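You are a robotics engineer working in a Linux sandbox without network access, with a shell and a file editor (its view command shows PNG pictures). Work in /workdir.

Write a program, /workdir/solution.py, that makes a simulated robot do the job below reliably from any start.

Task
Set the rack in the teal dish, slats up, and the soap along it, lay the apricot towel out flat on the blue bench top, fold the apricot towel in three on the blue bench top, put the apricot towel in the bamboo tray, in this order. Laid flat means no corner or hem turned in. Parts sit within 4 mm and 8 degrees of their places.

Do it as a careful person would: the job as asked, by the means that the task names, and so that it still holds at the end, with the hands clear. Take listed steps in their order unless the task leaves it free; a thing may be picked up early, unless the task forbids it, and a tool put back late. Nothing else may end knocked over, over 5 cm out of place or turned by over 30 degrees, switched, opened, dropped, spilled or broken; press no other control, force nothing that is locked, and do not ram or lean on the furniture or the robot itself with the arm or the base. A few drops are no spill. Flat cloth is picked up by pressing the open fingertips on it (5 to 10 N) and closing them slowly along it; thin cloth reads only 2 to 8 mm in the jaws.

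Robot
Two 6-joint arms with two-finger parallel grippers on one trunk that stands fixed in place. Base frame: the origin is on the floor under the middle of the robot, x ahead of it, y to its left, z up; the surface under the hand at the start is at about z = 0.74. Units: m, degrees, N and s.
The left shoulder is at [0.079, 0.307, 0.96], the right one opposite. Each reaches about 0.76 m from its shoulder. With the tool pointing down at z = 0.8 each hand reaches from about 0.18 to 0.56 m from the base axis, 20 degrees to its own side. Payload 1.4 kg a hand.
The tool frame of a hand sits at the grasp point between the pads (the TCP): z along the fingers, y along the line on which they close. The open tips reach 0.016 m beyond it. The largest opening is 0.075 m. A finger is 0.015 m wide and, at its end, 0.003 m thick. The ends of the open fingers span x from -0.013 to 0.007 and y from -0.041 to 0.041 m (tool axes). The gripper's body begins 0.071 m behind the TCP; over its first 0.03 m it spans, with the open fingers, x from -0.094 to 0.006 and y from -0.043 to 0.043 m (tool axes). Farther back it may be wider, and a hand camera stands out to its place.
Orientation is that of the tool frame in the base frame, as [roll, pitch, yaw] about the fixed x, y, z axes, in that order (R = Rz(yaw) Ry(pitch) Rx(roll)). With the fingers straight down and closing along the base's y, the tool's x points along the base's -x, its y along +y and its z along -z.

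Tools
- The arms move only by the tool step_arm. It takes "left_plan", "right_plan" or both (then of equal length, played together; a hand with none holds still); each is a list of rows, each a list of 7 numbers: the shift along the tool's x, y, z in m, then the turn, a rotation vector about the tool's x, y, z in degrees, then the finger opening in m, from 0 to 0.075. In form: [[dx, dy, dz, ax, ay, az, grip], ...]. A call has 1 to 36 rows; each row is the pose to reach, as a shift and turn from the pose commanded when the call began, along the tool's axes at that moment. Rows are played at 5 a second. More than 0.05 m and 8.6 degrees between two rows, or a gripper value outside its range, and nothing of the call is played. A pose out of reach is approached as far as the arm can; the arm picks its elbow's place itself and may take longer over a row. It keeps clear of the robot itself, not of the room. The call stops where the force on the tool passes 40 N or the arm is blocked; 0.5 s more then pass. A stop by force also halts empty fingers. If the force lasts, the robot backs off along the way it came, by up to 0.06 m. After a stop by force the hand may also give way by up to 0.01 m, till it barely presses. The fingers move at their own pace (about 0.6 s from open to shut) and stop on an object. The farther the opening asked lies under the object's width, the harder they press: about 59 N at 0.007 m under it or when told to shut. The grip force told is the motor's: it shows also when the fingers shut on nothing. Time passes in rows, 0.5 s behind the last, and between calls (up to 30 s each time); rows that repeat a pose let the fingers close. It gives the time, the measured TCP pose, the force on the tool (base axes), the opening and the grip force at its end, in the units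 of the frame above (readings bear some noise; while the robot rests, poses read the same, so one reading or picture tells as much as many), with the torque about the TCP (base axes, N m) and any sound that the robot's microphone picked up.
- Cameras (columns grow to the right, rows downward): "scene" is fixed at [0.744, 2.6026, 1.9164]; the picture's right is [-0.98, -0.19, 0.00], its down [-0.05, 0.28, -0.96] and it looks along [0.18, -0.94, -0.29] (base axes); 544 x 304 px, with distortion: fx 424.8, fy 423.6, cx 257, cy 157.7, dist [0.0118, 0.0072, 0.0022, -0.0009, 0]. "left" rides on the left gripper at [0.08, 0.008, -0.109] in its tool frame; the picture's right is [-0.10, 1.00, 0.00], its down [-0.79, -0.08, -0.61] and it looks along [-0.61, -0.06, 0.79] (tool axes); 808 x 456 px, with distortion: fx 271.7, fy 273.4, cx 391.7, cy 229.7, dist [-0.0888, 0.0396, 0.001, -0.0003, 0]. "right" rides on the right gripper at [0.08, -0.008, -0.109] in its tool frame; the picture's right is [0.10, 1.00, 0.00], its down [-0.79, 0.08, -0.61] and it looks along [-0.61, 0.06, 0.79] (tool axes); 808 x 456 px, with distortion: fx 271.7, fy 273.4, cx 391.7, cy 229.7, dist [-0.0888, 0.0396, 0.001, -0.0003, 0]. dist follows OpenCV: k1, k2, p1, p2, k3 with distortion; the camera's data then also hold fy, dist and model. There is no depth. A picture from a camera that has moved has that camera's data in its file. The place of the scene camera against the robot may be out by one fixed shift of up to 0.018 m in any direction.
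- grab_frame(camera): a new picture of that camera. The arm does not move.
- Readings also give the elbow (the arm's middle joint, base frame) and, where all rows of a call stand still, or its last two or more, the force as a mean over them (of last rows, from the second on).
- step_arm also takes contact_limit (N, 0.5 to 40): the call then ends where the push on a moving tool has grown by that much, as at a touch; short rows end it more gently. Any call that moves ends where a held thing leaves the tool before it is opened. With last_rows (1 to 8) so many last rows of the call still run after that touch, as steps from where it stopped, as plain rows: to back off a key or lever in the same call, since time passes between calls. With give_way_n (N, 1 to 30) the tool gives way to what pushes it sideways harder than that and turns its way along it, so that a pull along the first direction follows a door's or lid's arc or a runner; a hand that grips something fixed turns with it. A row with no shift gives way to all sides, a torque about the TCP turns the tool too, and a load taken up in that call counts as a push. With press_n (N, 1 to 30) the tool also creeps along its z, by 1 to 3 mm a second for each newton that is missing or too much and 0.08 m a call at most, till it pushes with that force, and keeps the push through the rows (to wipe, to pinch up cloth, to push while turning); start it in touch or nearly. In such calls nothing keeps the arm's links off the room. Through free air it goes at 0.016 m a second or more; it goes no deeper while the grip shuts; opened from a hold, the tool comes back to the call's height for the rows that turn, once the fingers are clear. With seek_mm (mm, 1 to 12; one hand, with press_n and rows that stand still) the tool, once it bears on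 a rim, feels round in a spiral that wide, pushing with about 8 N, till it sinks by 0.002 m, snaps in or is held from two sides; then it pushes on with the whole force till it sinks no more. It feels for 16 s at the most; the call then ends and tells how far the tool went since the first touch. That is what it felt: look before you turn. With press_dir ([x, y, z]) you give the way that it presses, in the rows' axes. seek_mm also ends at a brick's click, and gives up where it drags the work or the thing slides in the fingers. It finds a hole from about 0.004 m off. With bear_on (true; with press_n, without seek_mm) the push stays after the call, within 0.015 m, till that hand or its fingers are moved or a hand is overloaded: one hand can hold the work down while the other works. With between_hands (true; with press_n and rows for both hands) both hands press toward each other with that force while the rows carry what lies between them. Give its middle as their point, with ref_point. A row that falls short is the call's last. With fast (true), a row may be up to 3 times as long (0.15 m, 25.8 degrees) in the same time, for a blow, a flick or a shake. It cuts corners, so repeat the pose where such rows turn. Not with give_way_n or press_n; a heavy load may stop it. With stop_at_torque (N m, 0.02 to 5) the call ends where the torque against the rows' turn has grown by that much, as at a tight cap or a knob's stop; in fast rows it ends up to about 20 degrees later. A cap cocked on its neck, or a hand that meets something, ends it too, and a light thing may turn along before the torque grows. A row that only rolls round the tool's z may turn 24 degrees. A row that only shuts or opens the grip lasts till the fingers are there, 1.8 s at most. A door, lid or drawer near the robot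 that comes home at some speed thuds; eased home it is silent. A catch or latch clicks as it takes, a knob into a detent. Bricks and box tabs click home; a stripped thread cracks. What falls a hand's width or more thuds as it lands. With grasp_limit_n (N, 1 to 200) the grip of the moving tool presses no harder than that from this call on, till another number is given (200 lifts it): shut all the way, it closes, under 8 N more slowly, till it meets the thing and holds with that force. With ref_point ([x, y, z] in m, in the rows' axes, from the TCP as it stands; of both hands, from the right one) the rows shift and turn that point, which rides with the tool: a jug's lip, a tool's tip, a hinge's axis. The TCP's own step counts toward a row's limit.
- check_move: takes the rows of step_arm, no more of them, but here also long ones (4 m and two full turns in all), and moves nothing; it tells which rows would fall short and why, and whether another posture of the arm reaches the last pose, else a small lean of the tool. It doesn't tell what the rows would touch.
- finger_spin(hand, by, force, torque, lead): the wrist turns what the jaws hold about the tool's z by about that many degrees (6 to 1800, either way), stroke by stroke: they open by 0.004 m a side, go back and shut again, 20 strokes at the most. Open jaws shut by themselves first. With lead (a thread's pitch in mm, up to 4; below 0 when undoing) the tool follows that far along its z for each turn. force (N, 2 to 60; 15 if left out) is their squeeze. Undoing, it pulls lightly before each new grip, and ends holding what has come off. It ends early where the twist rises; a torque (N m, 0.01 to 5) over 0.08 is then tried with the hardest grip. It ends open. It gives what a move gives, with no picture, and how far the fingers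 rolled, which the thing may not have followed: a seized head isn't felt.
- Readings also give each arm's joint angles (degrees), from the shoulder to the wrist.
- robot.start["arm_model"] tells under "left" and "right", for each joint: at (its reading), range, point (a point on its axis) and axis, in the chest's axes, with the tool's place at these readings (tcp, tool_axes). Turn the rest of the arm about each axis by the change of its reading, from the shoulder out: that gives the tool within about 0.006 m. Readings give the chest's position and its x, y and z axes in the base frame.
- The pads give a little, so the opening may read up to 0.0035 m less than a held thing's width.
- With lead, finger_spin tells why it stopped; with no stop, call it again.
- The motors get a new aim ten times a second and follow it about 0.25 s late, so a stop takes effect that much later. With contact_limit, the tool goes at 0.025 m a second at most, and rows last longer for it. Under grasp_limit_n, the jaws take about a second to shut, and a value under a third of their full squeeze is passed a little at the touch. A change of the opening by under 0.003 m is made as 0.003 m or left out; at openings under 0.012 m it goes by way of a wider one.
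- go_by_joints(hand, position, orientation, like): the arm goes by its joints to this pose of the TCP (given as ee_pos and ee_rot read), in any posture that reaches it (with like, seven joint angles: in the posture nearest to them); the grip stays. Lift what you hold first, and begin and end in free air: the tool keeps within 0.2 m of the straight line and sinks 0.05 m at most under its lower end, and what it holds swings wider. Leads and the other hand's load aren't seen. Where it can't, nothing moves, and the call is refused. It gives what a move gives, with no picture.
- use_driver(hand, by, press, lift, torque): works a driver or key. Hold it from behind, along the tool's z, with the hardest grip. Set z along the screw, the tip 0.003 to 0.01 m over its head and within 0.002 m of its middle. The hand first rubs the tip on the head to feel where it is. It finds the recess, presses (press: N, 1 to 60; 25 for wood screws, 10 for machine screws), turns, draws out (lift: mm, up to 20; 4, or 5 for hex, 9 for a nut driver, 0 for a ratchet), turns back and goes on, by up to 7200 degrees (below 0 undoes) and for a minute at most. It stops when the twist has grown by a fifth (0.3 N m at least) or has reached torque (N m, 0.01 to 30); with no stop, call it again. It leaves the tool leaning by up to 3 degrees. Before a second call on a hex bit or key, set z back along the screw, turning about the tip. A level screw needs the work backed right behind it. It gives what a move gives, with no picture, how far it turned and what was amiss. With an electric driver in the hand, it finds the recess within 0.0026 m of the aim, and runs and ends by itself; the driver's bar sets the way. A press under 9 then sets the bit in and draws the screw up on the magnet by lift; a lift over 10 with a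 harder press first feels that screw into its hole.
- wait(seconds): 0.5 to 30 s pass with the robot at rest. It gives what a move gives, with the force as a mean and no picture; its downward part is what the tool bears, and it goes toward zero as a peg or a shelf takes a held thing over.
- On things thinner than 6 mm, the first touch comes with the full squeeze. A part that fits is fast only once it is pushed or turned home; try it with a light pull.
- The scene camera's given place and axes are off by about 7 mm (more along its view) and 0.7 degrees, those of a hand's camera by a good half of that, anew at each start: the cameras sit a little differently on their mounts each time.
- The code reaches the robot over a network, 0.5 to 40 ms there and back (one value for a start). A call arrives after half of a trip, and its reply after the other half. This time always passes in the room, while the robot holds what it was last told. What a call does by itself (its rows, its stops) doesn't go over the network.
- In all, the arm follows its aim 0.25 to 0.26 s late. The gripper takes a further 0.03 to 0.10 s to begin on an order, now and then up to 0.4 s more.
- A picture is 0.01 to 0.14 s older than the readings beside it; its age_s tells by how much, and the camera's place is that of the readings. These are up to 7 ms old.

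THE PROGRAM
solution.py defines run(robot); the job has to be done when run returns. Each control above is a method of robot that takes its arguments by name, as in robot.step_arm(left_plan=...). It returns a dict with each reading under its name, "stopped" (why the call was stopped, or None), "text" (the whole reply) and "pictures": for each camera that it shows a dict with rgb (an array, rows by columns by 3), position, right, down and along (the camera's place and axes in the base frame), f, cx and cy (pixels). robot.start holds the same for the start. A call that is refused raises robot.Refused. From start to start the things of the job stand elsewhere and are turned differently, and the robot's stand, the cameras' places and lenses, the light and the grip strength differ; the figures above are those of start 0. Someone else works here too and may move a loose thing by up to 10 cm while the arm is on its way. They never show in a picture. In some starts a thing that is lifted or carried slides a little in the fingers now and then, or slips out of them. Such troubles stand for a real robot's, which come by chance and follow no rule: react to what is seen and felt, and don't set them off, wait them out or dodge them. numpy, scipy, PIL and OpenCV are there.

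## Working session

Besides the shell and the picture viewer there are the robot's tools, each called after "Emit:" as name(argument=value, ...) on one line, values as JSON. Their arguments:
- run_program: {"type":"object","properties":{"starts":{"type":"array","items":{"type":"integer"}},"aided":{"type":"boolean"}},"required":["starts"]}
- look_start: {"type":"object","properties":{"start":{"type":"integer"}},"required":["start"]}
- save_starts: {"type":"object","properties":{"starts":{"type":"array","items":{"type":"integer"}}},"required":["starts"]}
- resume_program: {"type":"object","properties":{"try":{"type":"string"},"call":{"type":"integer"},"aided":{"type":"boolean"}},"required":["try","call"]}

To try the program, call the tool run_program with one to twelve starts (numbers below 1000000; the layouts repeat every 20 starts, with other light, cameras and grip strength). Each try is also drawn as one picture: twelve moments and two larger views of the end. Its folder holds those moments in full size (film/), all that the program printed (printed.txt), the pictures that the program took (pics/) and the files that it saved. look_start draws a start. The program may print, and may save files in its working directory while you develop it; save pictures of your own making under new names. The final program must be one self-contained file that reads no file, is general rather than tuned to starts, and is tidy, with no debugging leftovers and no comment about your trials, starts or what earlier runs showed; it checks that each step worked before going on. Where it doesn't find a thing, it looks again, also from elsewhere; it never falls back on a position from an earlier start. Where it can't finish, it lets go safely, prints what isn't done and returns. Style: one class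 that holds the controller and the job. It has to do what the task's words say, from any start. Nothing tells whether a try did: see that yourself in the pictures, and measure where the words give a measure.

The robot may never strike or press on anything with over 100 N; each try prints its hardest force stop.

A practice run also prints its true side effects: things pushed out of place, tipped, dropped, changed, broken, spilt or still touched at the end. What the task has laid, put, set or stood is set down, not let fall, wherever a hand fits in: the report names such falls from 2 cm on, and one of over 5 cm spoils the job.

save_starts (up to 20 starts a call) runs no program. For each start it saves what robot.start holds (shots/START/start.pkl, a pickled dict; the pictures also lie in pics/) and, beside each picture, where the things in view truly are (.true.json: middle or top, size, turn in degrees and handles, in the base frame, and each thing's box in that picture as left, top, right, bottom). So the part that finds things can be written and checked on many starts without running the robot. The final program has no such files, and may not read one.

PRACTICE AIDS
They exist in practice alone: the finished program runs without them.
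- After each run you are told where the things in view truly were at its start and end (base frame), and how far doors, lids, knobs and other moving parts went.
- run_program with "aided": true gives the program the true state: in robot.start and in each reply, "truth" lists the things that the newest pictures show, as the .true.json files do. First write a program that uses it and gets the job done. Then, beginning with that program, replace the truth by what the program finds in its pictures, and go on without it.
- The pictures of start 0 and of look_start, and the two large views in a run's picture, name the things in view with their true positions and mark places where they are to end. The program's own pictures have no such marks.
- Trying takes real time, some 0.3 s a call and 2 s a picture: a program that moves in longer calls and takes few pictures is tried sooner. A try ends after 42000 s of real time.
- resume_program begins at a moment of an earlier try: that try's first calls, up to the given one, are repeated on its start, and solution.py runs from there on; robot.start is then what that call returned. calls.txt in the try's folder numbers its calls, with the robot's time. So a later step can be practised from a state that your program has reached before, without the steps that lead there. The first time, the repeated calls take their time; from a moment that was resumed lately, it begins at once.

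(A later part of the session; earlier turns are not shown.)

```bash
cd /workdir/dev; cat part4_cloth.py part5_clothsight.py
```

```text
    # ------------------------------------------------------------------ handling cloth

    def obstacle_height(self, point, margin):
        """Height of what stands on the bench within a margin of a point; of the basket and the tray, their rims."""
        gaps = {name: self.distance(name, point) for name in STANDING}
        return max(STANDING[name] * (gap < margin and (name == "dish" or gap > -margin - 0.005)) for name, gap in gaps.items())

    def can_be(self, hand, place, axes):
        """Whether the arm reaches a TCP pose with its camera clear of the bench and what stands on it."""
        camera = place + axes @ CAMERA_BODY
        return self.slack(hand, place, axes) > 3 and camera[2] - TOP - self.obstacle_height(camera, 0.035) > 0.033

    def pinch_pose(self, hand, tip, along=None):
        """The easiest TCP pose with both fingertips level at a point, closing along a heading if it can."""
        radial, best = heading(tip - SHOULDER[hand]), (np.inf, None)
        for swing in sorted(np.arange(-90, 91, 7.5), key=abs):
            cost = 0.2 * abs(swing) + (0.0 if along is None else abs(wrap(radial + swing + 90 - along, 180)))
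            for tilt in np.arange(0, min(43, best[0] - cost), 3):
                axes = facing(radial + swing, tilt)
                place = tip - axes @ TIP
                if all(self.slack(hand, place + [0, 0, up], axes) > 3 for up in (0.0, 0.04)):
                    if self.can_be(hand, place, axes):
                        best = cost + tilt, (place, axes)
                    break
        return best[1]

    def air_pose(self, hand, tip, least=0.0, roll=0.0, lean=0.0):
        """TCP pose with the fingertips at a point, tilted outward by least or by as much as the reach needs."""
        best, tilt = None, least
        while tilt < 104:
            axes = rot(2, heading(tip - SHOULDER[hand])) @ rot(1, -tilt) @ rot(0, lean) @ rot(2, roll) @ DOWN
            room = self.slack(hand, tip - axes @ TIP, axes, joints=5)
            if best is None or room > best[0]:
                best = room, tip - axes @ TIP, axes
            if room > 7:
                break
            tilt += np.clip((7 - room) / 4, 0.4, 6.0)
        return best[1:]

    @staticmethod
    def attitude(hand, place, axes):
        """The tilt, roll and lean of a TCP pose, as air_pose takes them."""
        local = rot(2, -heading(place + axes @ TIP - SHOULDER[hand])) @ axes @ DOWN
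        pitch, lean, roll = Rotation.from_matrix(local).as_euler("YXZ", degrees=True)
        return np.array([-pitch, roll, lean])

    def sweep(self, paths, attitudes, speed=0.15):
        """Lead one or both hands' fingertips along equally many points each, starting and ending gently."""
        lines = {hand: np.array([self.tip(hand), *path]) for hand, path in paths.items()}
        legs = np.max([np.linalg.norm(np.diff(line, axis=0), axis=1) for line in lines.values()], 0)
        marks = np.r_[0, np.cumsum(legs + 1e-6)]
        changes = {hand: (self.attitude(hand, *self.pose(hand)), np.array(attitudes[hand], float)) for hand in paths}
        count = int(max(marks[-1] / speed * 5, *(np.abs(b - a).max() / 7 for a, b in changes.values()))) + 5
        pace = np.minimum(1.0, np.minimum(np.arange(count) + 0.5, np.arange(count)[::-1] + 0.5) / 5)
        along = np.cumsum(pace) / pace.sum() * marks[-1]
        rows = {}
        for hand, line in lines.items():
            tips = np.stack([np.interp(along, marks, line[:, k]) for k in range(3)], 1)
            start, end = changes[hand]
            rows[hand] = [(*self.air_pose(hand, tip, *(start + (end - start) * part)), self.grip[hand])
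                          for tip, part in zip(tips, np.minimum(1.0, along / min(marks[-1], 0.4)))]
        return self.play_rows(rows, yielding=all(self.hold.values()))

    def press(self, hand, openings, force, give):
        """Press the fingertips down while they go through these openings; give: how far a leaning hand slides for it."""
        axes = self.pose(hand)[1]
        back = axes.T @ (axes[:, 2] * [-give, -give, 0.0])
        plan = [[float(v) for v in (*(back * (i + 1) / len(openings)), 0, 0, 0, opening)] for i, opening in enumerate(openings)]
        self.step(**{hand + "_plan": plan}, press_n=force, press_dir=[float(v) for v in -axes[2]], grasp_limit_n=200)
        self.grip[hand], self.lead[hand] = float(openings[-1]), np.zeros(6)

    def pinch(self, hand, place, axes, opening=0.05, force=7, pile=0.006):
        """Pinch up cloth that lies up to pile high under a TCP pose, from just above; tells whether it is in the jaws."""
        self.move(hand, place + [0, 0, pile + 0.004], axes, opening, pace=0.015)
        for attempt in range(3):
            before = self.tip(hand)[2]
            self.press(hand, [opening] * 8, force, 0.0 if attempt else 0.01)
            if self.tip(hand)[2] < max(TOP + min(pile, 0.016) + 0.004, before - 0.003 if attempt else 0.0):
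                break
        if self.tip(hand)[2] > TOP + pile + 0.006:
            return False
        self.press(hand, [*np.arange(opening - 0.006, 0.0115, -0.006), 0.0], force, 0.02)
        self.move(hand, self.pose(hand)[0] + [0, 0, 0.035], pace=0.015)
        return self.has_cloth(hand)

    def has_cloth(self, hand):
        return 0.0012 < self.width(hand) < 0.026 and self.grip[hand] == 0.0

    def let_go(self, hands, opening=OPEN):
        """Open hands and draw them up and back out of the cloth; sideways too, where it hung over a hand."""
        self.set_grip(hands, opening, 3)
        paths, attitudes = {}, {}
        for hand in hands:
            place, axes = self.pose(hand)
            aside = np.zeros(3) if self.hold[hand] in ("flat", None) else axes[:, 0] * [0, 0.06, 0]
            clear = self.tip(hand) + aside - 0.025 * axes[:, 2] + [0, 0, 0.025]
            paths[hand], attitudes[hand] = [clear, clear + [-0.03, 0.015 * SIDE[hand], 0.05]], self.attitude(hand, place, axes)
            self.hold[hand] = None
        self.sweep(paths, attitudes, 0.13)

    def take_from_basket(self):
        """Pinch the towel up out of its basket, off its middle so that one corner will hang lowest."""
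        hand = "right"
        if "basket" not in self.found:
            self.find("basket", hand)
        self.park([OTHER[hand]])
        for attempt in range(8):
            place, axes = self.thing("basket")
            ways = sorted((axes @ [i, j, 0] for i in (-1, 1) for j in (-1, 1)),
                          key=lambda way: way[0] - 2 * way[1])
            way = ways[attempt // 2]
            pose = self.pinch_pose(hand, place + 0.035 * way, heading(way) + 90)
            if pose is None:
                continue
            self.rise([hand], 0.1)
            self.follow({hand: [(pose[0] + [0, 0, up], pose[1], 0.052) for up in (0.11, 0.07)]}, hold=1)
            self.look(hand)
            if np.linalg.norm(self.thing("basket")[0] - place) > 0.012:
                continue
            if self.pinch(hand, *pose, 0.052, pile=0.024):
                self.hold[hand] = "anywhere"
                self.on_bench.discard("basket")
                self.sweep({hand: [at(self.tip(hand), 0.08), at(place, 0.2), at(place, 0.47), at(HANG[hand], HANG_HEIGHT)]},
                           {hand: (0, SIDEWAYS[hand], 0)}, 0.16)
                return
            self.set_grip([hand], OPEN)

    def lowest_end(self, view, hung, near):
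        """How the lowest end of a towel that hangs from a point shows, taken to lie as far off as the point near.

        Gives the ray to its tip, and the width and middle of its lowest few centimetres.
        """
        mask = cv2.morphologyEx(view.mask["towel"].astype(np.uint8), cv2.MORPH_OPEN, np.ones((2, 2), np.uint8))
        contours = [c[:, 0] for c in cv2.findContours(mask, cv2.RETR_EXTERNAL, cv2.CHAIN_APPROX_NONE)[0]
                    if cv2.contourArea(c) > 150]
        if not contours:
            return None
        ways = (self.rays(view, np.vstack(contours)) * view.scale + view.shift) @ view.axes.T
        ahead = unit((near - view.place) * [1, 1, 0])
        points = view.place + ways * ((near - view.place) @ ahead / np.maximum(ways @ ahead, 1e-3))[:, None]
        points = points[(np.linalg.norm((points - hung)[:, :2], axis=1) < 0.16) & (np.abs(hung[2] - points[:, 2] - 0.36) < 0.2)]
        if len(points) < 30:
            return None
        tip = points[points[:, 2] < points[:, 2].min() + 0.002].mean(0)
        sideways = np.cross([0, 0, 1], ahead)
        across = (points - tip)[points[:, 2] < tip[2] + 0.04] @ sideways
        across = across[np.abs(across) < 0.07]
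        return SimpleNamespace(ray=(view.place, tip), width=np.ptp(across), yaw=heading(tip - view.place),
                               aside=sideways * np.clip((across.min() + across.max()) / 2, -0.02, 0.02))

    @staticmethod
    def crossing(rays):
        """The point nearest to some rays, each through two points, and how far it is from each."""
        across = [np.eye(3) - np.outer(unit(b - a), unit(b - a)) for a, b in rays]
        point = np.linalg.solve(sum(across), sum(m @ a for m, (a, _) in zip(across, rays)))
        return point, np.array([np.linalg.norm(m @ (point - a)) for m, (a, _) in zip(across, rays)])

    def sight_corner(self, hand):
        """Look at the hanging towel's lowest corner from all sides that the hand reaches: (corner, sightings)."""
        holder = OTHER[hand]
        hung = self.tip(holder)
        radial, corner, sights = heading(hung - SHOULDER[hand]), at(hung, 0.17), []
        self.rise([hand], 0.15)
        for swing in (35, 13, -10, -32, -55):
            yaw = radial + swing * SIDE[hand]
            back, tilt = (0.14, 62) if sights else (0.17, 52)
            middle = at((corner + hung) / 2, np.clip(corner[2] - TOP, 0.09, 0.3) + 0.06)
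            if self.move(hand, middle - back * rot(2, yaw)[:, 0], facing(yaw, tilt), OPEN, hold=1):
                break
            sight = self.lowest_end(self.look(hand), hung, corner)
            while not sights and self.has_cloth(holder):
                drop = min(0.1 if sight is None else sight.ray[1][2] - TOP - 0.18, hung[2] - TOP - 0.42)
                if drop < 0.07:
                    break
                self.sweep({holder: [hung - [0, 0, drop]]}, {holder: self.attitude(holder, *self.pose(holder))}, 0.1)
                hung = self.tip(holder)
                sight = self.lowest_end(self.look(hand), hung, corner)
            if not self.has_cloth(holder):
                return None, []
            if sight:
                sights.append(sight)
                corner = self.crossing([s.ray for s in sights[-3:]])[0] if len(sights) > 1 else sight.ray[1]
                if np.linalg.norm((corner - hung)[:2]) > 0.15:
                    corner = sight.ray[1]
        if len(sights) < 3:
            return None, []
        while True:
            corner, misses = self.crossing([s.ray for s in sights])
            if misses.max() < 0.01 or len(sights) == 3:
                return corner, sorted(sights, key=lambda sight: sight.width)
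            del sights[misses.argmax()]

    def take_lowest(self, hand):
        """Take the lowest corner of the towel that hangs from the other hand, as nearly edge on as can be."""
        corner, sights = self.sight_corner(hand)
        for attempt, sight in enumerate(sights[:3]):
            yaw, hung = sight.yaw, self.tip(OTHER[hand])
            ahead = rot(2, yaw)[:, 0]
            axes = next((a for a in (facing(yaw, tilt) for tilt in (85, 78, 72, 66, 58))
                         if all(self.can_be(hand, corner + [0, 0, 0.015] - back * ahead, a) for back in (0.0, 0.045, 0.09))), None)
            if axes is None or corner[2] < TOP + 0.075:
                continue
            now = self.pose(hand)[0]
            ring = [corner + [0, 0, 0.06] - 0.14 * rot(2, a)[:, 0] for a in np.linspace(heading(corner - now), yaw, 4)[1:]]
            self.follow({hand: [(p, facing(heading(corner - p), 66), OPEN) for p in ring]
                        + [(corner + [0, 0, 0.015] - 0.09 * ahead, axes, OPEN)]}, hold=2)
            fresh = self.lowest_end(self.look(hand), hung, corner)
            if fresh is None or np.linalg.norm(fresh.ray[1] - corner) > 0.08 or fresh.ray[1][2] < TOP + 0.07:
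                continue
            goal = fresh.ray[1] + fresh.aside + [0, 0, 0.015] + 0.004 * ahead
            self.note("fresh", fresh.ray[1], round(yaw), round(fresh.width, 3))
            self.follow({hand: [(goal - 0.06 * ahead, axes, None), (goal, axes, None)]}, pace=0.02, hold=1)
            self.set_grip([hand], 0.0, 4, grasp_limit_n=200)
            if self.has_cloth(hand) and self.width(hand) < (0.008 if attempt else 0.0055):
                self.hold[hand] = "hanging"
                return True
            self.set_grip([hand], OPEN, 2)
            self.move(hand, goal - 0.1 * ahead, axes, pace=0.025)
        return False

    # ------------------------------------------------------------------ seeing the towel on the bench

    def views_of(self, points, back=0.08, height=0.17, tilt=32.0, sideways=False):
        """For each hand a picture of the bench around a point, from behind it or from the hand's side."""
        self.rise(list(points), min(height, 0.1))
        ways = {}
        for hand, point in points.items():
            out = (point - SHOULDER[hand]) * [1, 1, 0]
            tip = at(SHOULDER[hand] + unit(out) * min(np.linalg.norm(out) - back, 0.755), height)
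            ways[hand] = [(*self.air_pose(hand, tip, tilt, SIDEWAYS[hand] * sideways), OPEN)]
        self.follow(ways, hold=1)
        return [self.look(hand) for hand in points]

    def chart(self, views, height=0.003):
        """The bench from above in cells of CELL: where cloth and bare bench show, and the cloth's outlines, largest first."""
        origin = self.thing("bench")[0][:2] - np.array(SIZE["bench"][:2]) / 2
        shape = (np.array(SIZE["bench"][:2]) / CELL).astype(int)
        points = np.c_[origin + np.indices(shape).reshape(2, -1).T * CELL, np.full(shape.prod(), TOP + height)]
        plain = (np.min([self.distance(name, points) for name in STANDING], 0) > 0.015).reshape(shape)
        beside_basket = (self.distance("basket", points) < 0.02).reshape(shape)
        votes, pale_votes = np.zeros((2, *shape))
        orange, whitish = np.zeros((2, *shape), bool)
        for view in views:
            pixels = self.project(view, points).reshape(*shape, 2)
            r, g, b = np.moveaxis(self.sample(view.relative, pixels), 2, 0)
            inside = ((pixels > 2) & (pixels < np.array(view.dark.shape[::-1]) - 3)).all(2)
            towel, bright = (inside & (self.sample(view.mask[name].astype(np.float32), pixels) > 0.5)
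                             for name in ("towel", "wood or towel"))
            warm = inside & plain & (r > 1.62 * b) & (r > 1.08 * g) & (g > 1.15 * b) & (r > 0.8)
            bare = inside & (r < 1.62 * b) & (b > 0.3) & (b > 0.8 * g) & ~towel
            pale = inside & (r > 1.2 * b) & (g > 1.04 * b) & (b > 0.5)
            weight = np.linalg.norm(points - view.place, axis=1).reshape(shape) ** -3
            votes += ((towel | warm) * 1.0 - bare) * weight
            pale_votes += ((towel | warm | pale) * 1.0 - (bare & ~pale)) * weight
            orange |= towel | (bright & plain)
            whitish |= inside & (r > 1.12 * b) & (b > 0.6)
        cloth = cv2.morphologyEx((votes > 0).astype(np.uint8), cv2.MORPH_OPEN, np.ones((2, 2), np.uint8))
        between = cv2.morphologyEx(cloth, cv2.MORPH_CLOSE, cv2.getStructuringElement(cv2.MORPH_ELLIPSE, (21, 21))) > 0
        stripe = (whitish & between) | ((pale_votes > 0) & plain & (cv2.dilate(cloth, np.ones((9, 9), np.uint8)) > 0))
        count, labels = cv2.connectedComponents(cloth | stripe)
        share = np.bincount(labels[orange], minlength=count) / np.bincount(labels.ravel())
        cloth = ((share > 0.15)[labels] & (labels > 0)).astype(np.uint8)
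        contours = sorted(cv2.findContours(cloth, cv2.RETR_EXTERNAL, cv2.CHAIN_APPROX_NONE)[0], key=cv2.contourArea, reverse=True)
        return SimpleNamespace(origin=origin, cloth=cloth, bare=((votes < 0) | beside_basket) & (cloth == 0),
                               outlines=[origin + c[:, 0, ::-1] * CELL for c in contours if cv2.contourArea(c) * CELL ** 2 > 0.0012])

    @staticmethod
    def cells(chart, layer, points):
        """A layer of a chart at points; False off the chart."""
        index = np.round((np.atleast_2d(points)[:, :2] - chart.origin) / CELL).astype(int)
        inside = ((index >= 0) & (index < layer.shape)).all(1)
        return inside & (layer[tuple(np.where(inside, index.T, 0))] > 0)

    def corners_in(self, chart, bare=0.75):
        """Square corners of the cloth with that share of bare bench round them: (place, heading into the cloth, shorter leg)."""
        found = []
        for outline in chart.outlines:
            ring = np.vstack([outline, outline[:1]])
            marks = np.r_[0, np.cumsum(np.linalg.norm(np.diff(ring, axis=0), axis=1))]
            line = np.stack([np.interp(np.arange(0, marks[-1], CELL), marks, ring[:, k]) for k in range(2)], 1)
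            ahead, behind = np.roll(line, -12, 0) - line, np.roll(line, 12, 0) - line
            sharp = (ahead * behind).sum(1) / (np.linalg.norm(ahead, axis=1) * np.linalg.norm(behind, axis=1) + 1e-9)
            for i in np.flatnonzero((sharp > -0.45) & (sharp >= np.max([np.roll(sharp, k) for k in range(-8, 9)], 0))):
                legs = []
                for sense in (1, -1):
                    run = line[(i + sense * np.arange(3, 50)) % len(line)]
                    middle = run[:17].mean(0)
                    way = np.linalg.svd(run[:17] - middle)[2][0]
                    way = way * np.sign(way @ (middle - line[i]))
                    astray = np.abs((run - middle) @ [way[1], -way[0]]) > 0.0022 + 0.00007 * np.arange(len(run))
                    legs.append((middle, way, (3 + np.argmax(np.r_[astray, True])) * CELL))
                (p, u, m), (q, v, n) = legs
                if abs(u @ v) > 0.3 or min(m, n) < 0.038:
                    continue
                corner = p + u * np.linalg.solve(np.c_[u, -v], q - p)[0]
                steps = np.arange(0.0, 0.036, 0.005)[:, None]
                outside = np.vstack([corner + steps * u - 0.008 * v, corner + steps * v - 0.008 * u])
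                filled = self.cells(chart, chart.cloth, corner + (steps + 0.006) * (u + v) / 1.4).all()
                if filled and self.cells(chart, chart.bare, outside).mean() > bare and np.linalg.norm(corner - line[i]) < 0.007:
                    found.append((at(corner, 0.0), heading(u + v), min(m, n)))
        return found

    def edge_near(self, chart, point, outward):
        """Where the cloth ends against the bare bench, on the line through a point; None if that doesn't show."""
        steps, ends = np.arange(-0.06, 0.06, CELL), []
        for aside in np.arange(-0.04, 0.041, 0.005):
            line = point + aside * np.cross([0, 0, 1], outward) + steps[:, None] * outward
            cloth = np.flatnonzero(self.cells(chart, chart.cloth, line))
            if len(cloth) > 3 and self.cells(chart, chart.bare, line)[cloth[-1]:cloth[-1] + 5].any():
                ends.append(steps[cloth[-1]] + CELL / 2)
        return point + np.median(ends) * outward if len(ends) > 3 else None

    @staticmethod
    def measure(chart):
        """The largest piece of cloth in a chart: its span from left to right and its depth, and how true its corners are."""
        if not chart.outlines:
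            return None
        outline = chart.outlines[0].astype(np.float32)
        ahead, across, _ = rot(2, wrap(cv2.minAreaRect(outline)[2], 90)).T
        local = outline @ np.array([ahead, across])[:, :2].T
        corners = {(i, j): at(outline[(local @ [i, j]).argmax()], 0.0) for i in (-1, 1) for j in (-1, 1)}
        low, high = np.percentile(local, [8, 92], axis=0)
        return SimpleNamespace(chart=chart, ahead=ahead, across=across, corners=corners, area=cv2.contourArea(outline),
                               middle=at(np.array([ahead, across]).T @ (low + high) / 2, 0.0),
                               depth=high[0] - low[0], span=high[1] - low[1], extent=np.ptp(local, axis=0),
                               diagonal=min(np.linalg.norm(corners[1, j] - corners[-1, -j]) for j in (-1, 1)))

    def inspect(self, middle, depth, height=0.003):
        """Measure the towel round a point with both hands' cameras: from behind, and from its sides.

        A far corner that is curled under stands up, and from behind it looks as if it lay flat.
        """
        views = self.views_of({hand: middle + [-0.07, 0.16 * SIDE[hand], 0.0] for hand in HANDS}, 0.14, 0.3, 22)
        self.note("inspect0", self.measure(self.chart(views, height)))
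        views += self.views_of({hand: middle + [0.3 * depth, 0.2 * SIDE[hand], 0.0] for hand in HANDS}, 0.0, 0.22, 30, True)
        towel = self.measure(self.chart(views, height))
        self.note("inspect", towel)
        return towel
```

```bash
cd /workdir/dev; cat part6_spread.py
```

```text
    # ------------------------------------------------------------------ laying the towel out

    def free_spot(self, size, yaw, wish):
        """The middle of a rectangle on the bench, as little beyond and beside a wished place as the things around allow."""
        grid = np.array([[x, y, 0.0] for x in np.linspace(-0.5, 0.5, 10) for y in np.linspace(-0.5, 0.5, 16)]) * [*size, 0]
        shifts = np.array([[x, y, 0.0] for x in np.arange(0.0, 0.2, 0.005) for y in np.arange(-0.16, 0.165, 0.01)])
        points = at(wish, 0.0) + shifts[:, None] + grid @ rot(2, yaw).T
        lack = sum(np.maximum(0.0, margin - self.distance(name, points).min(1))
                   for name, margin in (("dish", 0.027), ("basket", 0.018), ("tray", 0.018)))
        return at(wish, 0.0) + shifts[(12 * lack + shifts[:, 0] + 0.5 * np.abs(shifts[:, 1])).argmin()]

    def site(self):
        """The middle of the towel's near edge when it lies flat, with the end away from the dish in reach of both hands."""
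        x, y, _ = self.thing("dish")[0]
        aside = (0.06 + 0.5 * max(0.0, x - 0.37)) * (1 if y > -0.07 else -1)
        return self.free_spot(TOWEL[::-1], 0.0, (0.44 + TOWEL[1] / 2, aside)) - [TOWEL[1] / 2, 0, 0]

    @staticmethod
    def farthest(site, half, reach):
        """How far beyond the site both hands get, that far to its sides, with a reach from their shoulders."""
        return SHOULDER["left"][0] + np.sqrt(reach ** 2 - (SHOULDER["left"][1] - half + abs(site[1])) ** 2) - site[0]

    def turn_line(self, ends, attitudes):
        """Lead both hands to new points, turning the towel between them as a line that grows no longer than at its ends."""
        (a0, b0), (a1, b1) = [self.tip(hand) for hand in HANDS], [ends[hand] for hand in HANDS]
        d0, d1 = a0 - b0, a1 - b1
        paths = {hand: [] for hand in HANDS}
        for t in np.arange(1, 9) / 8:
            angle = np.arctan2(d0[2], d0[1]) * (1 - t) + np.arctan2(d1[2], d1[1]) * t
            length = np.hypot(*d0[1:]) * (1 - t) + np.hypot(*d1[1:]) * t
            span = np.array([d0[0] * (1 - t) + d1[0] * t, length * np.cos(angle), length * np.sin(angle)]) * (1 - 0.2 * t * (1 - t))
            for hand in HANDS:
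                paths[hand].append((a0 + b0) / 2 * (1 - t) + (a1 + b1) / 2 * t + SIDE[hand] * span / 2)
        return self.sweep(paths, attitudes)

    def apart(self):
        return np.linalg.norm(self.tip("left") - self.tip("right"))

    def lead_edge(self, middles, attitudes, speed, half, skew=0.0):
        """Lead the middle of the level edge between the hands along points; tells whether both hold on."""
        if self.both_hold():
            self.sweep({hand: [middle + half * SIDE[hand] * rot(2, skew)[:, 1] for middle in middles] for hand in HANDS}, attitudes, speed)
        return self.both_hold()

    def hand_over(self, hand):
        """With both hands on the hanging towel, bring them level and let go with the other one."""
        site, half = self.site(), 0.45 * self.apart()
        self.turn_line({h: at(site + [0.1, half * SIDE[h], 0], 0.3) for h in HANDS}, {h: (40, SIDEWAYS[h], 0) for h in HANDS})
        if self.has_cloth(hand):
            self.let_go([OTHER[hand]])

    def make_room(self, hand):
        """Take a free hand out of the middle of the bench."""
        if self.tip(hand)[1] * SIDE[hand] < 0.17:
            self.rise([hand], 0.13)
            self.move(hand, *self.air_pose(hand, at((0.42, 0.24 * SIDE[hand]), 0.22), 40), OPEN)

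    def hang(self, hand, lean=0.0):
        """Let the towel hang from a hand alone, clear of the bench; tells whether it does."""
        tip, top = self.tip(hand), at(HANG[hand], HANG_HEIGHT - 0.0005 * abs(lean))
        ahead, height = max(self.site()[0] + 0.08, top[0]), tip[2] - TOP
        path = [top]
        if height < 0.4:
            self.make_room(OTHER[hand])
            path = [at(tip, max(0.1, height)), at((ahead, 0.7 * tip[1]), max(0.33, height)), at((ahead, 0.3 * tip[1]), 0.55), top]
        if lean or np.linalg.norm(tip - top) > 0.04:
            self.sweep({hand: path}, {hand: (60, SIDEWAYS[hand], lean)}, 0.16)
        return self.has_cloth(hand) and np.linalg.norm(self.tip(hand) - top) < 0.05

    def set_down(self, hand):
        """Lay what a hand has of the towel loosely on the bench, and let go."""
        self.make_room(OTHER[hand])
        site = self.site() + [0.0, 0.05 * SIDE[hand], 0.0]
        height = max(0.1, self.tip(hand)[2] - TOP)
        steps = ((0.08, height), (0.08, min(height, 0.3)), (0.14, 0.06))
        self.sweep({hand: [at(self.tip(hand), height), *(at(site + [ahead, 0, 0], up) for ahead, up in steps)]}, {hand: (0, 0, 0)})
        self.let_go([hand])

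    def lay_flap(self):
        """With the towel held by two opposite corners, lay it down so that its free corners trail toward the robot."""
        site, half = self.site(), min(self.apart(), 0.48) / 2
        far = min(0.22, self.farthest(site, half, 0.72))
        attitudes = {hand: (55, SIDEWAYS[hand], 0) for hand in HANDS}
        self.turn_line({hand: at(site + [0, half * SIDE[hand], 0], 0.33) for hand in HANDS}, attitudes)
        self.note("spread")
        return self.lead_edge([at(site + [ahead, 0, 0], up) for ahead, up in ((0.005, 0.245), (0.055, 0.18), (far, 0.065))], attitudes, 0.12, half)

    def corner_pose(self, hand, corner, hem=None, deeper=0.0):
        """The TCP pose for pinching a corner that lies on the bench: across its diagonal, or across the hem with that heading."""
        place, inward, _ = corner
        if hem is None:
            return self.pinch_pose(hand, place + (0.034 + deeper) * rot(2, inward)[:, 0], inward + 90 + 12 * SIDE[hand])
        sense = np.sign(wrap(hem - inward, 180))
        tip = place + (0.017 + deeper) * rot(2, inward - 45 * sense)[:, 0] + 0.02 * rot(2, inward + 45 * sense)[:, 0]
        return self.pinch_pose(hand, tip, inward - 22 * sense)

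    def hover(self, hand, place, axes):
        """Go over a TCP pose at the bench, with the fingers out of the camera's way, and look: the chart."""
        above = place + [0, 0, 0.055] - 0.025 * unit(axes[:, 0] * [-1, -1, 0])
        self.rise([hand], 0.08)
        self.follow({hand: [(above + [0, 0, 0.04], axes, OPEN), (above, axes, OPEN)]}, hold=1)
        return self.chart([self.look(hand)])

    def corners_near(self, hand, point):
        """The corners that lie flat around a point and point toward the robot."""
        corners = self.corners_in(self.chart(self.views_of({hand: point})))
        self.note("corners", corners)
        return [corner for corner in corners if abs(corner[1]) < 100]

    def take_corner(self, hand, corners, near, within, hem=None):
        """Pinch up the plainest of the corners that lie within some distance of a point; tells whether the hand has it."""
        corners = [c for c in corners if np.linalg.norm(c[0] - near) < within and self.corner_pose(hand, c, hem)]
        corner = min(corners, key=lambda c: np.linalg.norm(c[0] - near) - 2 * c[2], default=None)
        for attempt in range(4 if corner else 0):
            again = [c for c in self.corners_in(self.hover(hand, *self.corner_pose(hand, corner, hem)), 0.3)
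                     if np.linalg.norm(c[0] - corner[0]) < 0.03 and self.corner_pose(hand, c, hem)]
            self.note("again", again)
            if again:
                corner = again[0]
            elif attempt or hem is None:
                return False
            pose = self.corner_pose(hand, corner, hem, 0.0035 * attempt)
            if pose and self.pinch(hand, *pose, 0.05 if hem is None else 0.046) and self.width(hand) < 0.007:
                self.hold[hand], self.clamp[hand] = "flat", rot(2, -corner[1]) @ pose[1]
                return True
            self.let_go([hand])
        return False

    def take_near_corner(self, hand, towel):
        """Pinch up the towel's near corner on a hand's side, if it lies flat."""
        near = towel.corners[-1, SIDE[hand]]
        return self.take_corner(hand, self.corners_near(hand, near), near, 0.07, heading(towel.across) if self.HEM else None)

    def draw_nearer(self, hand, point):
        """Rake cloth that lies too far out for a pinch toward the robot, with shut fingertips."""
        back = unit((SHOULDER[hand] - point) * [1, 1, 0])
        self.rise([hand], 0.12)
        self.follow({hand: [(*self.air_pose(hand, at(point, height), 0, SIDEWAYS[hand]), 0.0) for height in (0.12, 0.04)]})
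        axes = self.pose(hand)[1]
        rows = [[float(v) for v in (*(axes.T @ back * length), 0, 0, 0, 0)] for length in np.r_[[0.0] * 12, np.arange(1, 9) * 0.011]]
        self.step(**{hand + "_plan": rows}, press_n=5, press_dir=[float(v) for v in -axes[2]])
        self.move(hand, self.pose(hand)[0] + [0, 0, 0.1], opening=OPEN)

    def take_anywhere(self, towel):
        """Pinch the towel up wherever a hand gets at it."""
        depth = cv2.distanceTransform(towel.chart.cloth, cv2.DIST_L2, 3) * CELL
        cells = np.argwhere(depth[::5, ::5] > min(0.022, 0.7 * depth.max())) * 5
        points = np.c_[towel.chart.origin + cells * CELL, np.full(len(cells), TOP)]
        outline = towel.chart.outlines[0].astype(np.float32)
        points = [p for p in points if cv2.pointPolygonTest(outline, (p[0], p[1]), False) > 0 and self.distance("dish", p) > 0.045
                  and min(abs(self.distance(name, p)) for name in ("tray", "basket")) > 0.035]
        options = sorted(((np.linalg.norm((p - SHOULDER[hand])[:2]), hand, p) for p in points for hand in HANDS), key=lambda o: o[0])
        if not options:
            raise RuntimeError("the towel lies where no hand gets at it")
        poses = [(hand, self.pinch_pose(hand, point)) for _, hand, point in options[:72:6]]
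        poses = [(hand, pose) for hand, pose in poses if pose]
        if not poses:
            self.draw_nearer(*options[0][1:])
        for hand, pose in poses[::3]:
            self.make_room(OTHER[hand])
            self.hover(hand, pose[0] + [0, 0, 0.03], pose[1])
            if self.pinch(hand, *pose, 0.055, pile=0.035):
                self.hold[hand] = "anywhere"
                return
            self.let_go([hand])

    def take_hold(self, towel):
        """Pinch up both near corners of a towel that lies nearly flat, else one corner, else any part of it."""
        if towel.area > 0.8 * TOWEL[0] * TOWEL[1] and abs(towel.span - TOWEL[0]) < 0.04:
            for hand in HANDS:
                self.take_near_corner(hand, towel)
        corners = [c for c in self.corners_in(towel.chart) if abs(c[1]) < 100]
        for corner in sorted(corners, key=lambda c: c[0][0] - 3 * c[2])[:2]:
            hand = "left" if corner[0][1] > 0 else "right"
            if not any(self.hold.values()):
                self.make_room(OTHER[hand])
                self.take_corner(hand, [corner], corner[0], 0.01)
        if not any(self.hold.values()):
            self.take_anywhere(towel)

    def edge_attitude(self, hand, tip, skew=0.0):
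        """How a hand at a point is turned so as not to twist its corner, while the edge between the hands is that far askew."""
        if self.hold[hand] == "hanging":
            return 50, SIDEWAYS[hand], 0
        axes = rot(2, skew - 45 * SIDE[hand]) @ self.clamp[hand]
        tilt, roll, lean = self.attitude(hand, tip - axes @ TIP, axes)
        return max(tilt, 0.0), np.clip(roll, -86, 86), 0.6 * lean

    def lay_down(self):
        """Let the towel hang by both corners of a long edge, lay it down and let go.

        By corners that were pinched up flat, it is drawn toward the robot and comes to lie flat;
        its free edge grazes the bench first, so that it trails and doesn't curl under.
        Else it is drawn away, so that its free corners lie flat within reach.
        """
        site, half = self.site(), TOWEL[0] / 2 - 0.03
        ends = {hand: at(site + [0.13, half * SIDE[hand], 0], 0.34) for hand in HANDS}
        attitudes = {hand: self.edge_attitude(hand, ends[hand]) for hand in HANDS}
        self.turn_line(ends, attitudes)
        self.note("curtain")
        if "hanging" in self.hold.values():
            steps = (0.0, 0.31), (0.0, 0.27), (0.03, 0.21), (0.12, 0.11), (min(0.23, self.farthest(site, half, 0.71)), 0.055)
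        else:
            far = min(0.37, self.farthest(site, half, 0.77))
            steps = (far, 0.28), (far, 0.25), (0.65 * far, 0.18), (0.085, 0.06), (0.05, 0.035), (0.025, 0.028), (0.025, 0.012)
        middles = [at(site + [ahead, 0, 0], up) for ahead, up in steps]
        if self.lead_edge(middles[:1], attitudes, 0.13, half) and self.lead_edge(middles[1:], attitudes, 0.11, half):
            self.note("laid")
            self.let_go(HANDS, 0.05)

    def both_hold(self):
        return all(self.has_cloth(hand) for hand in HANDS)

    def find_second_corner(self, holder, misses):
        """One step from a hold with one hand toward both corners of a long edge; tells whether it got on."""
        taker = OTHER[holder]
        if not (self.hang(holder, (0, 30, -30)[misses % 3] * SIDE[holder]) and self.take_lowest(taker)):
            return False
        self.note("taken", round(self.apart(), 3))
        if self.hold[holder] == "anywhere" or self.apart() < 0.37:
            self.hand_over(taker)
            return True
        if not self.lay_flap():
            return False
        self.let_go([taker])
        self.note("flap")
        site = self.site()
        places = {hand: site + [0.02, 0.13 * SIDE[hand], 0] for hand in HANDS}
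        corners = self.corners_near(taker, places[taker])
        if not self.take_corner(taker, corners, places[taker], 0.1):
            if misses or self.hold[holder] == "hanging":
                self.let_go([holder])
            return False
        if self.hold[holder] == "hanging" and not any(np.linalg.norm(c[0] - places[holder]) < 0.1 for c in corners):
            # The other flap is rolled up; it unrolls when the towel hangs from the new corner alone.
            self.let_go([holder])
            return True
        # The other flap may lie over the edge between the hands: it falls off when that edge is steep.
        low = at((site[0] + 0.1, self.tip(taker)[1]), 0.07)
        ends = {taker: low, holder: low + [0.02, 0.14 * SIDE[holder], 0.35]}
        self.turn_line(ends, {hand: self.edge_attitude(hand, ends[hand]) for hand in HANDS})
        self.note("steep")
        return True

    def find_towel(self):
        """Measure the towel where it is laid out; look over the whole bench if it isn't there."""
        towel = self.inspect(self.site() + [TOWEL[1] / 2, 0, 0], TOWEL[1])
        if towel is None or towel.area < 0.012:
            towel = self.measure(self.chart(list(self.lookouts("right"))))
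        if towel is None:
            raise RuntimeError("the towel is not to be seen")
        return towel

    def lies_flat(self, towel):
        """Whether the whole towel shows, with no corner or hem turned in, on the bare bench top."""
        clear = all(self.distance(name, np.array(list(towel.corners.values()))).min() > -0.003 for name in STANDING)
        return (clear and towel.area > 0.94 * TOWEL[0] * TOWEL[1] and towel.diagonal > np.hypot(*TOWEL) - 0.028
                and towel.span > TOWEL[0] - 0.022 and towel.depth > TOWEL[1] - 0.014)

    def spread_out(self):
        """Lay the towel out flat, from wherever it is; gives its measures."""
        misses = 0
        for _ in range(24):
            for hand in HANDS:
                if self.hold[hand] and not self.has_cloth(hand):
                    self.let_go([hand])
            holders = [hand for hand in HANDS if self.hold[hand]]
            self.note("round", self.hold)
            if len(holders) == 2:
                self.lay_down()
            elif holders and misses < 4:
                misses = 0 if self.find_second_corner(holders[0], misses) else misses + 1
            elif holders:
                self.set_down(holders[0])
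            elif "basket" in self.on_bench:
                self.take_from_basket()
                self.on_bench.discard("basket")
            else:
                towel = self.find_towel()
                if self.lies_flat(towel):
                    return towel
                self.take_hold(towel)
                misses = 0
        raise RuntimeError("the towel would not lie flat")
```

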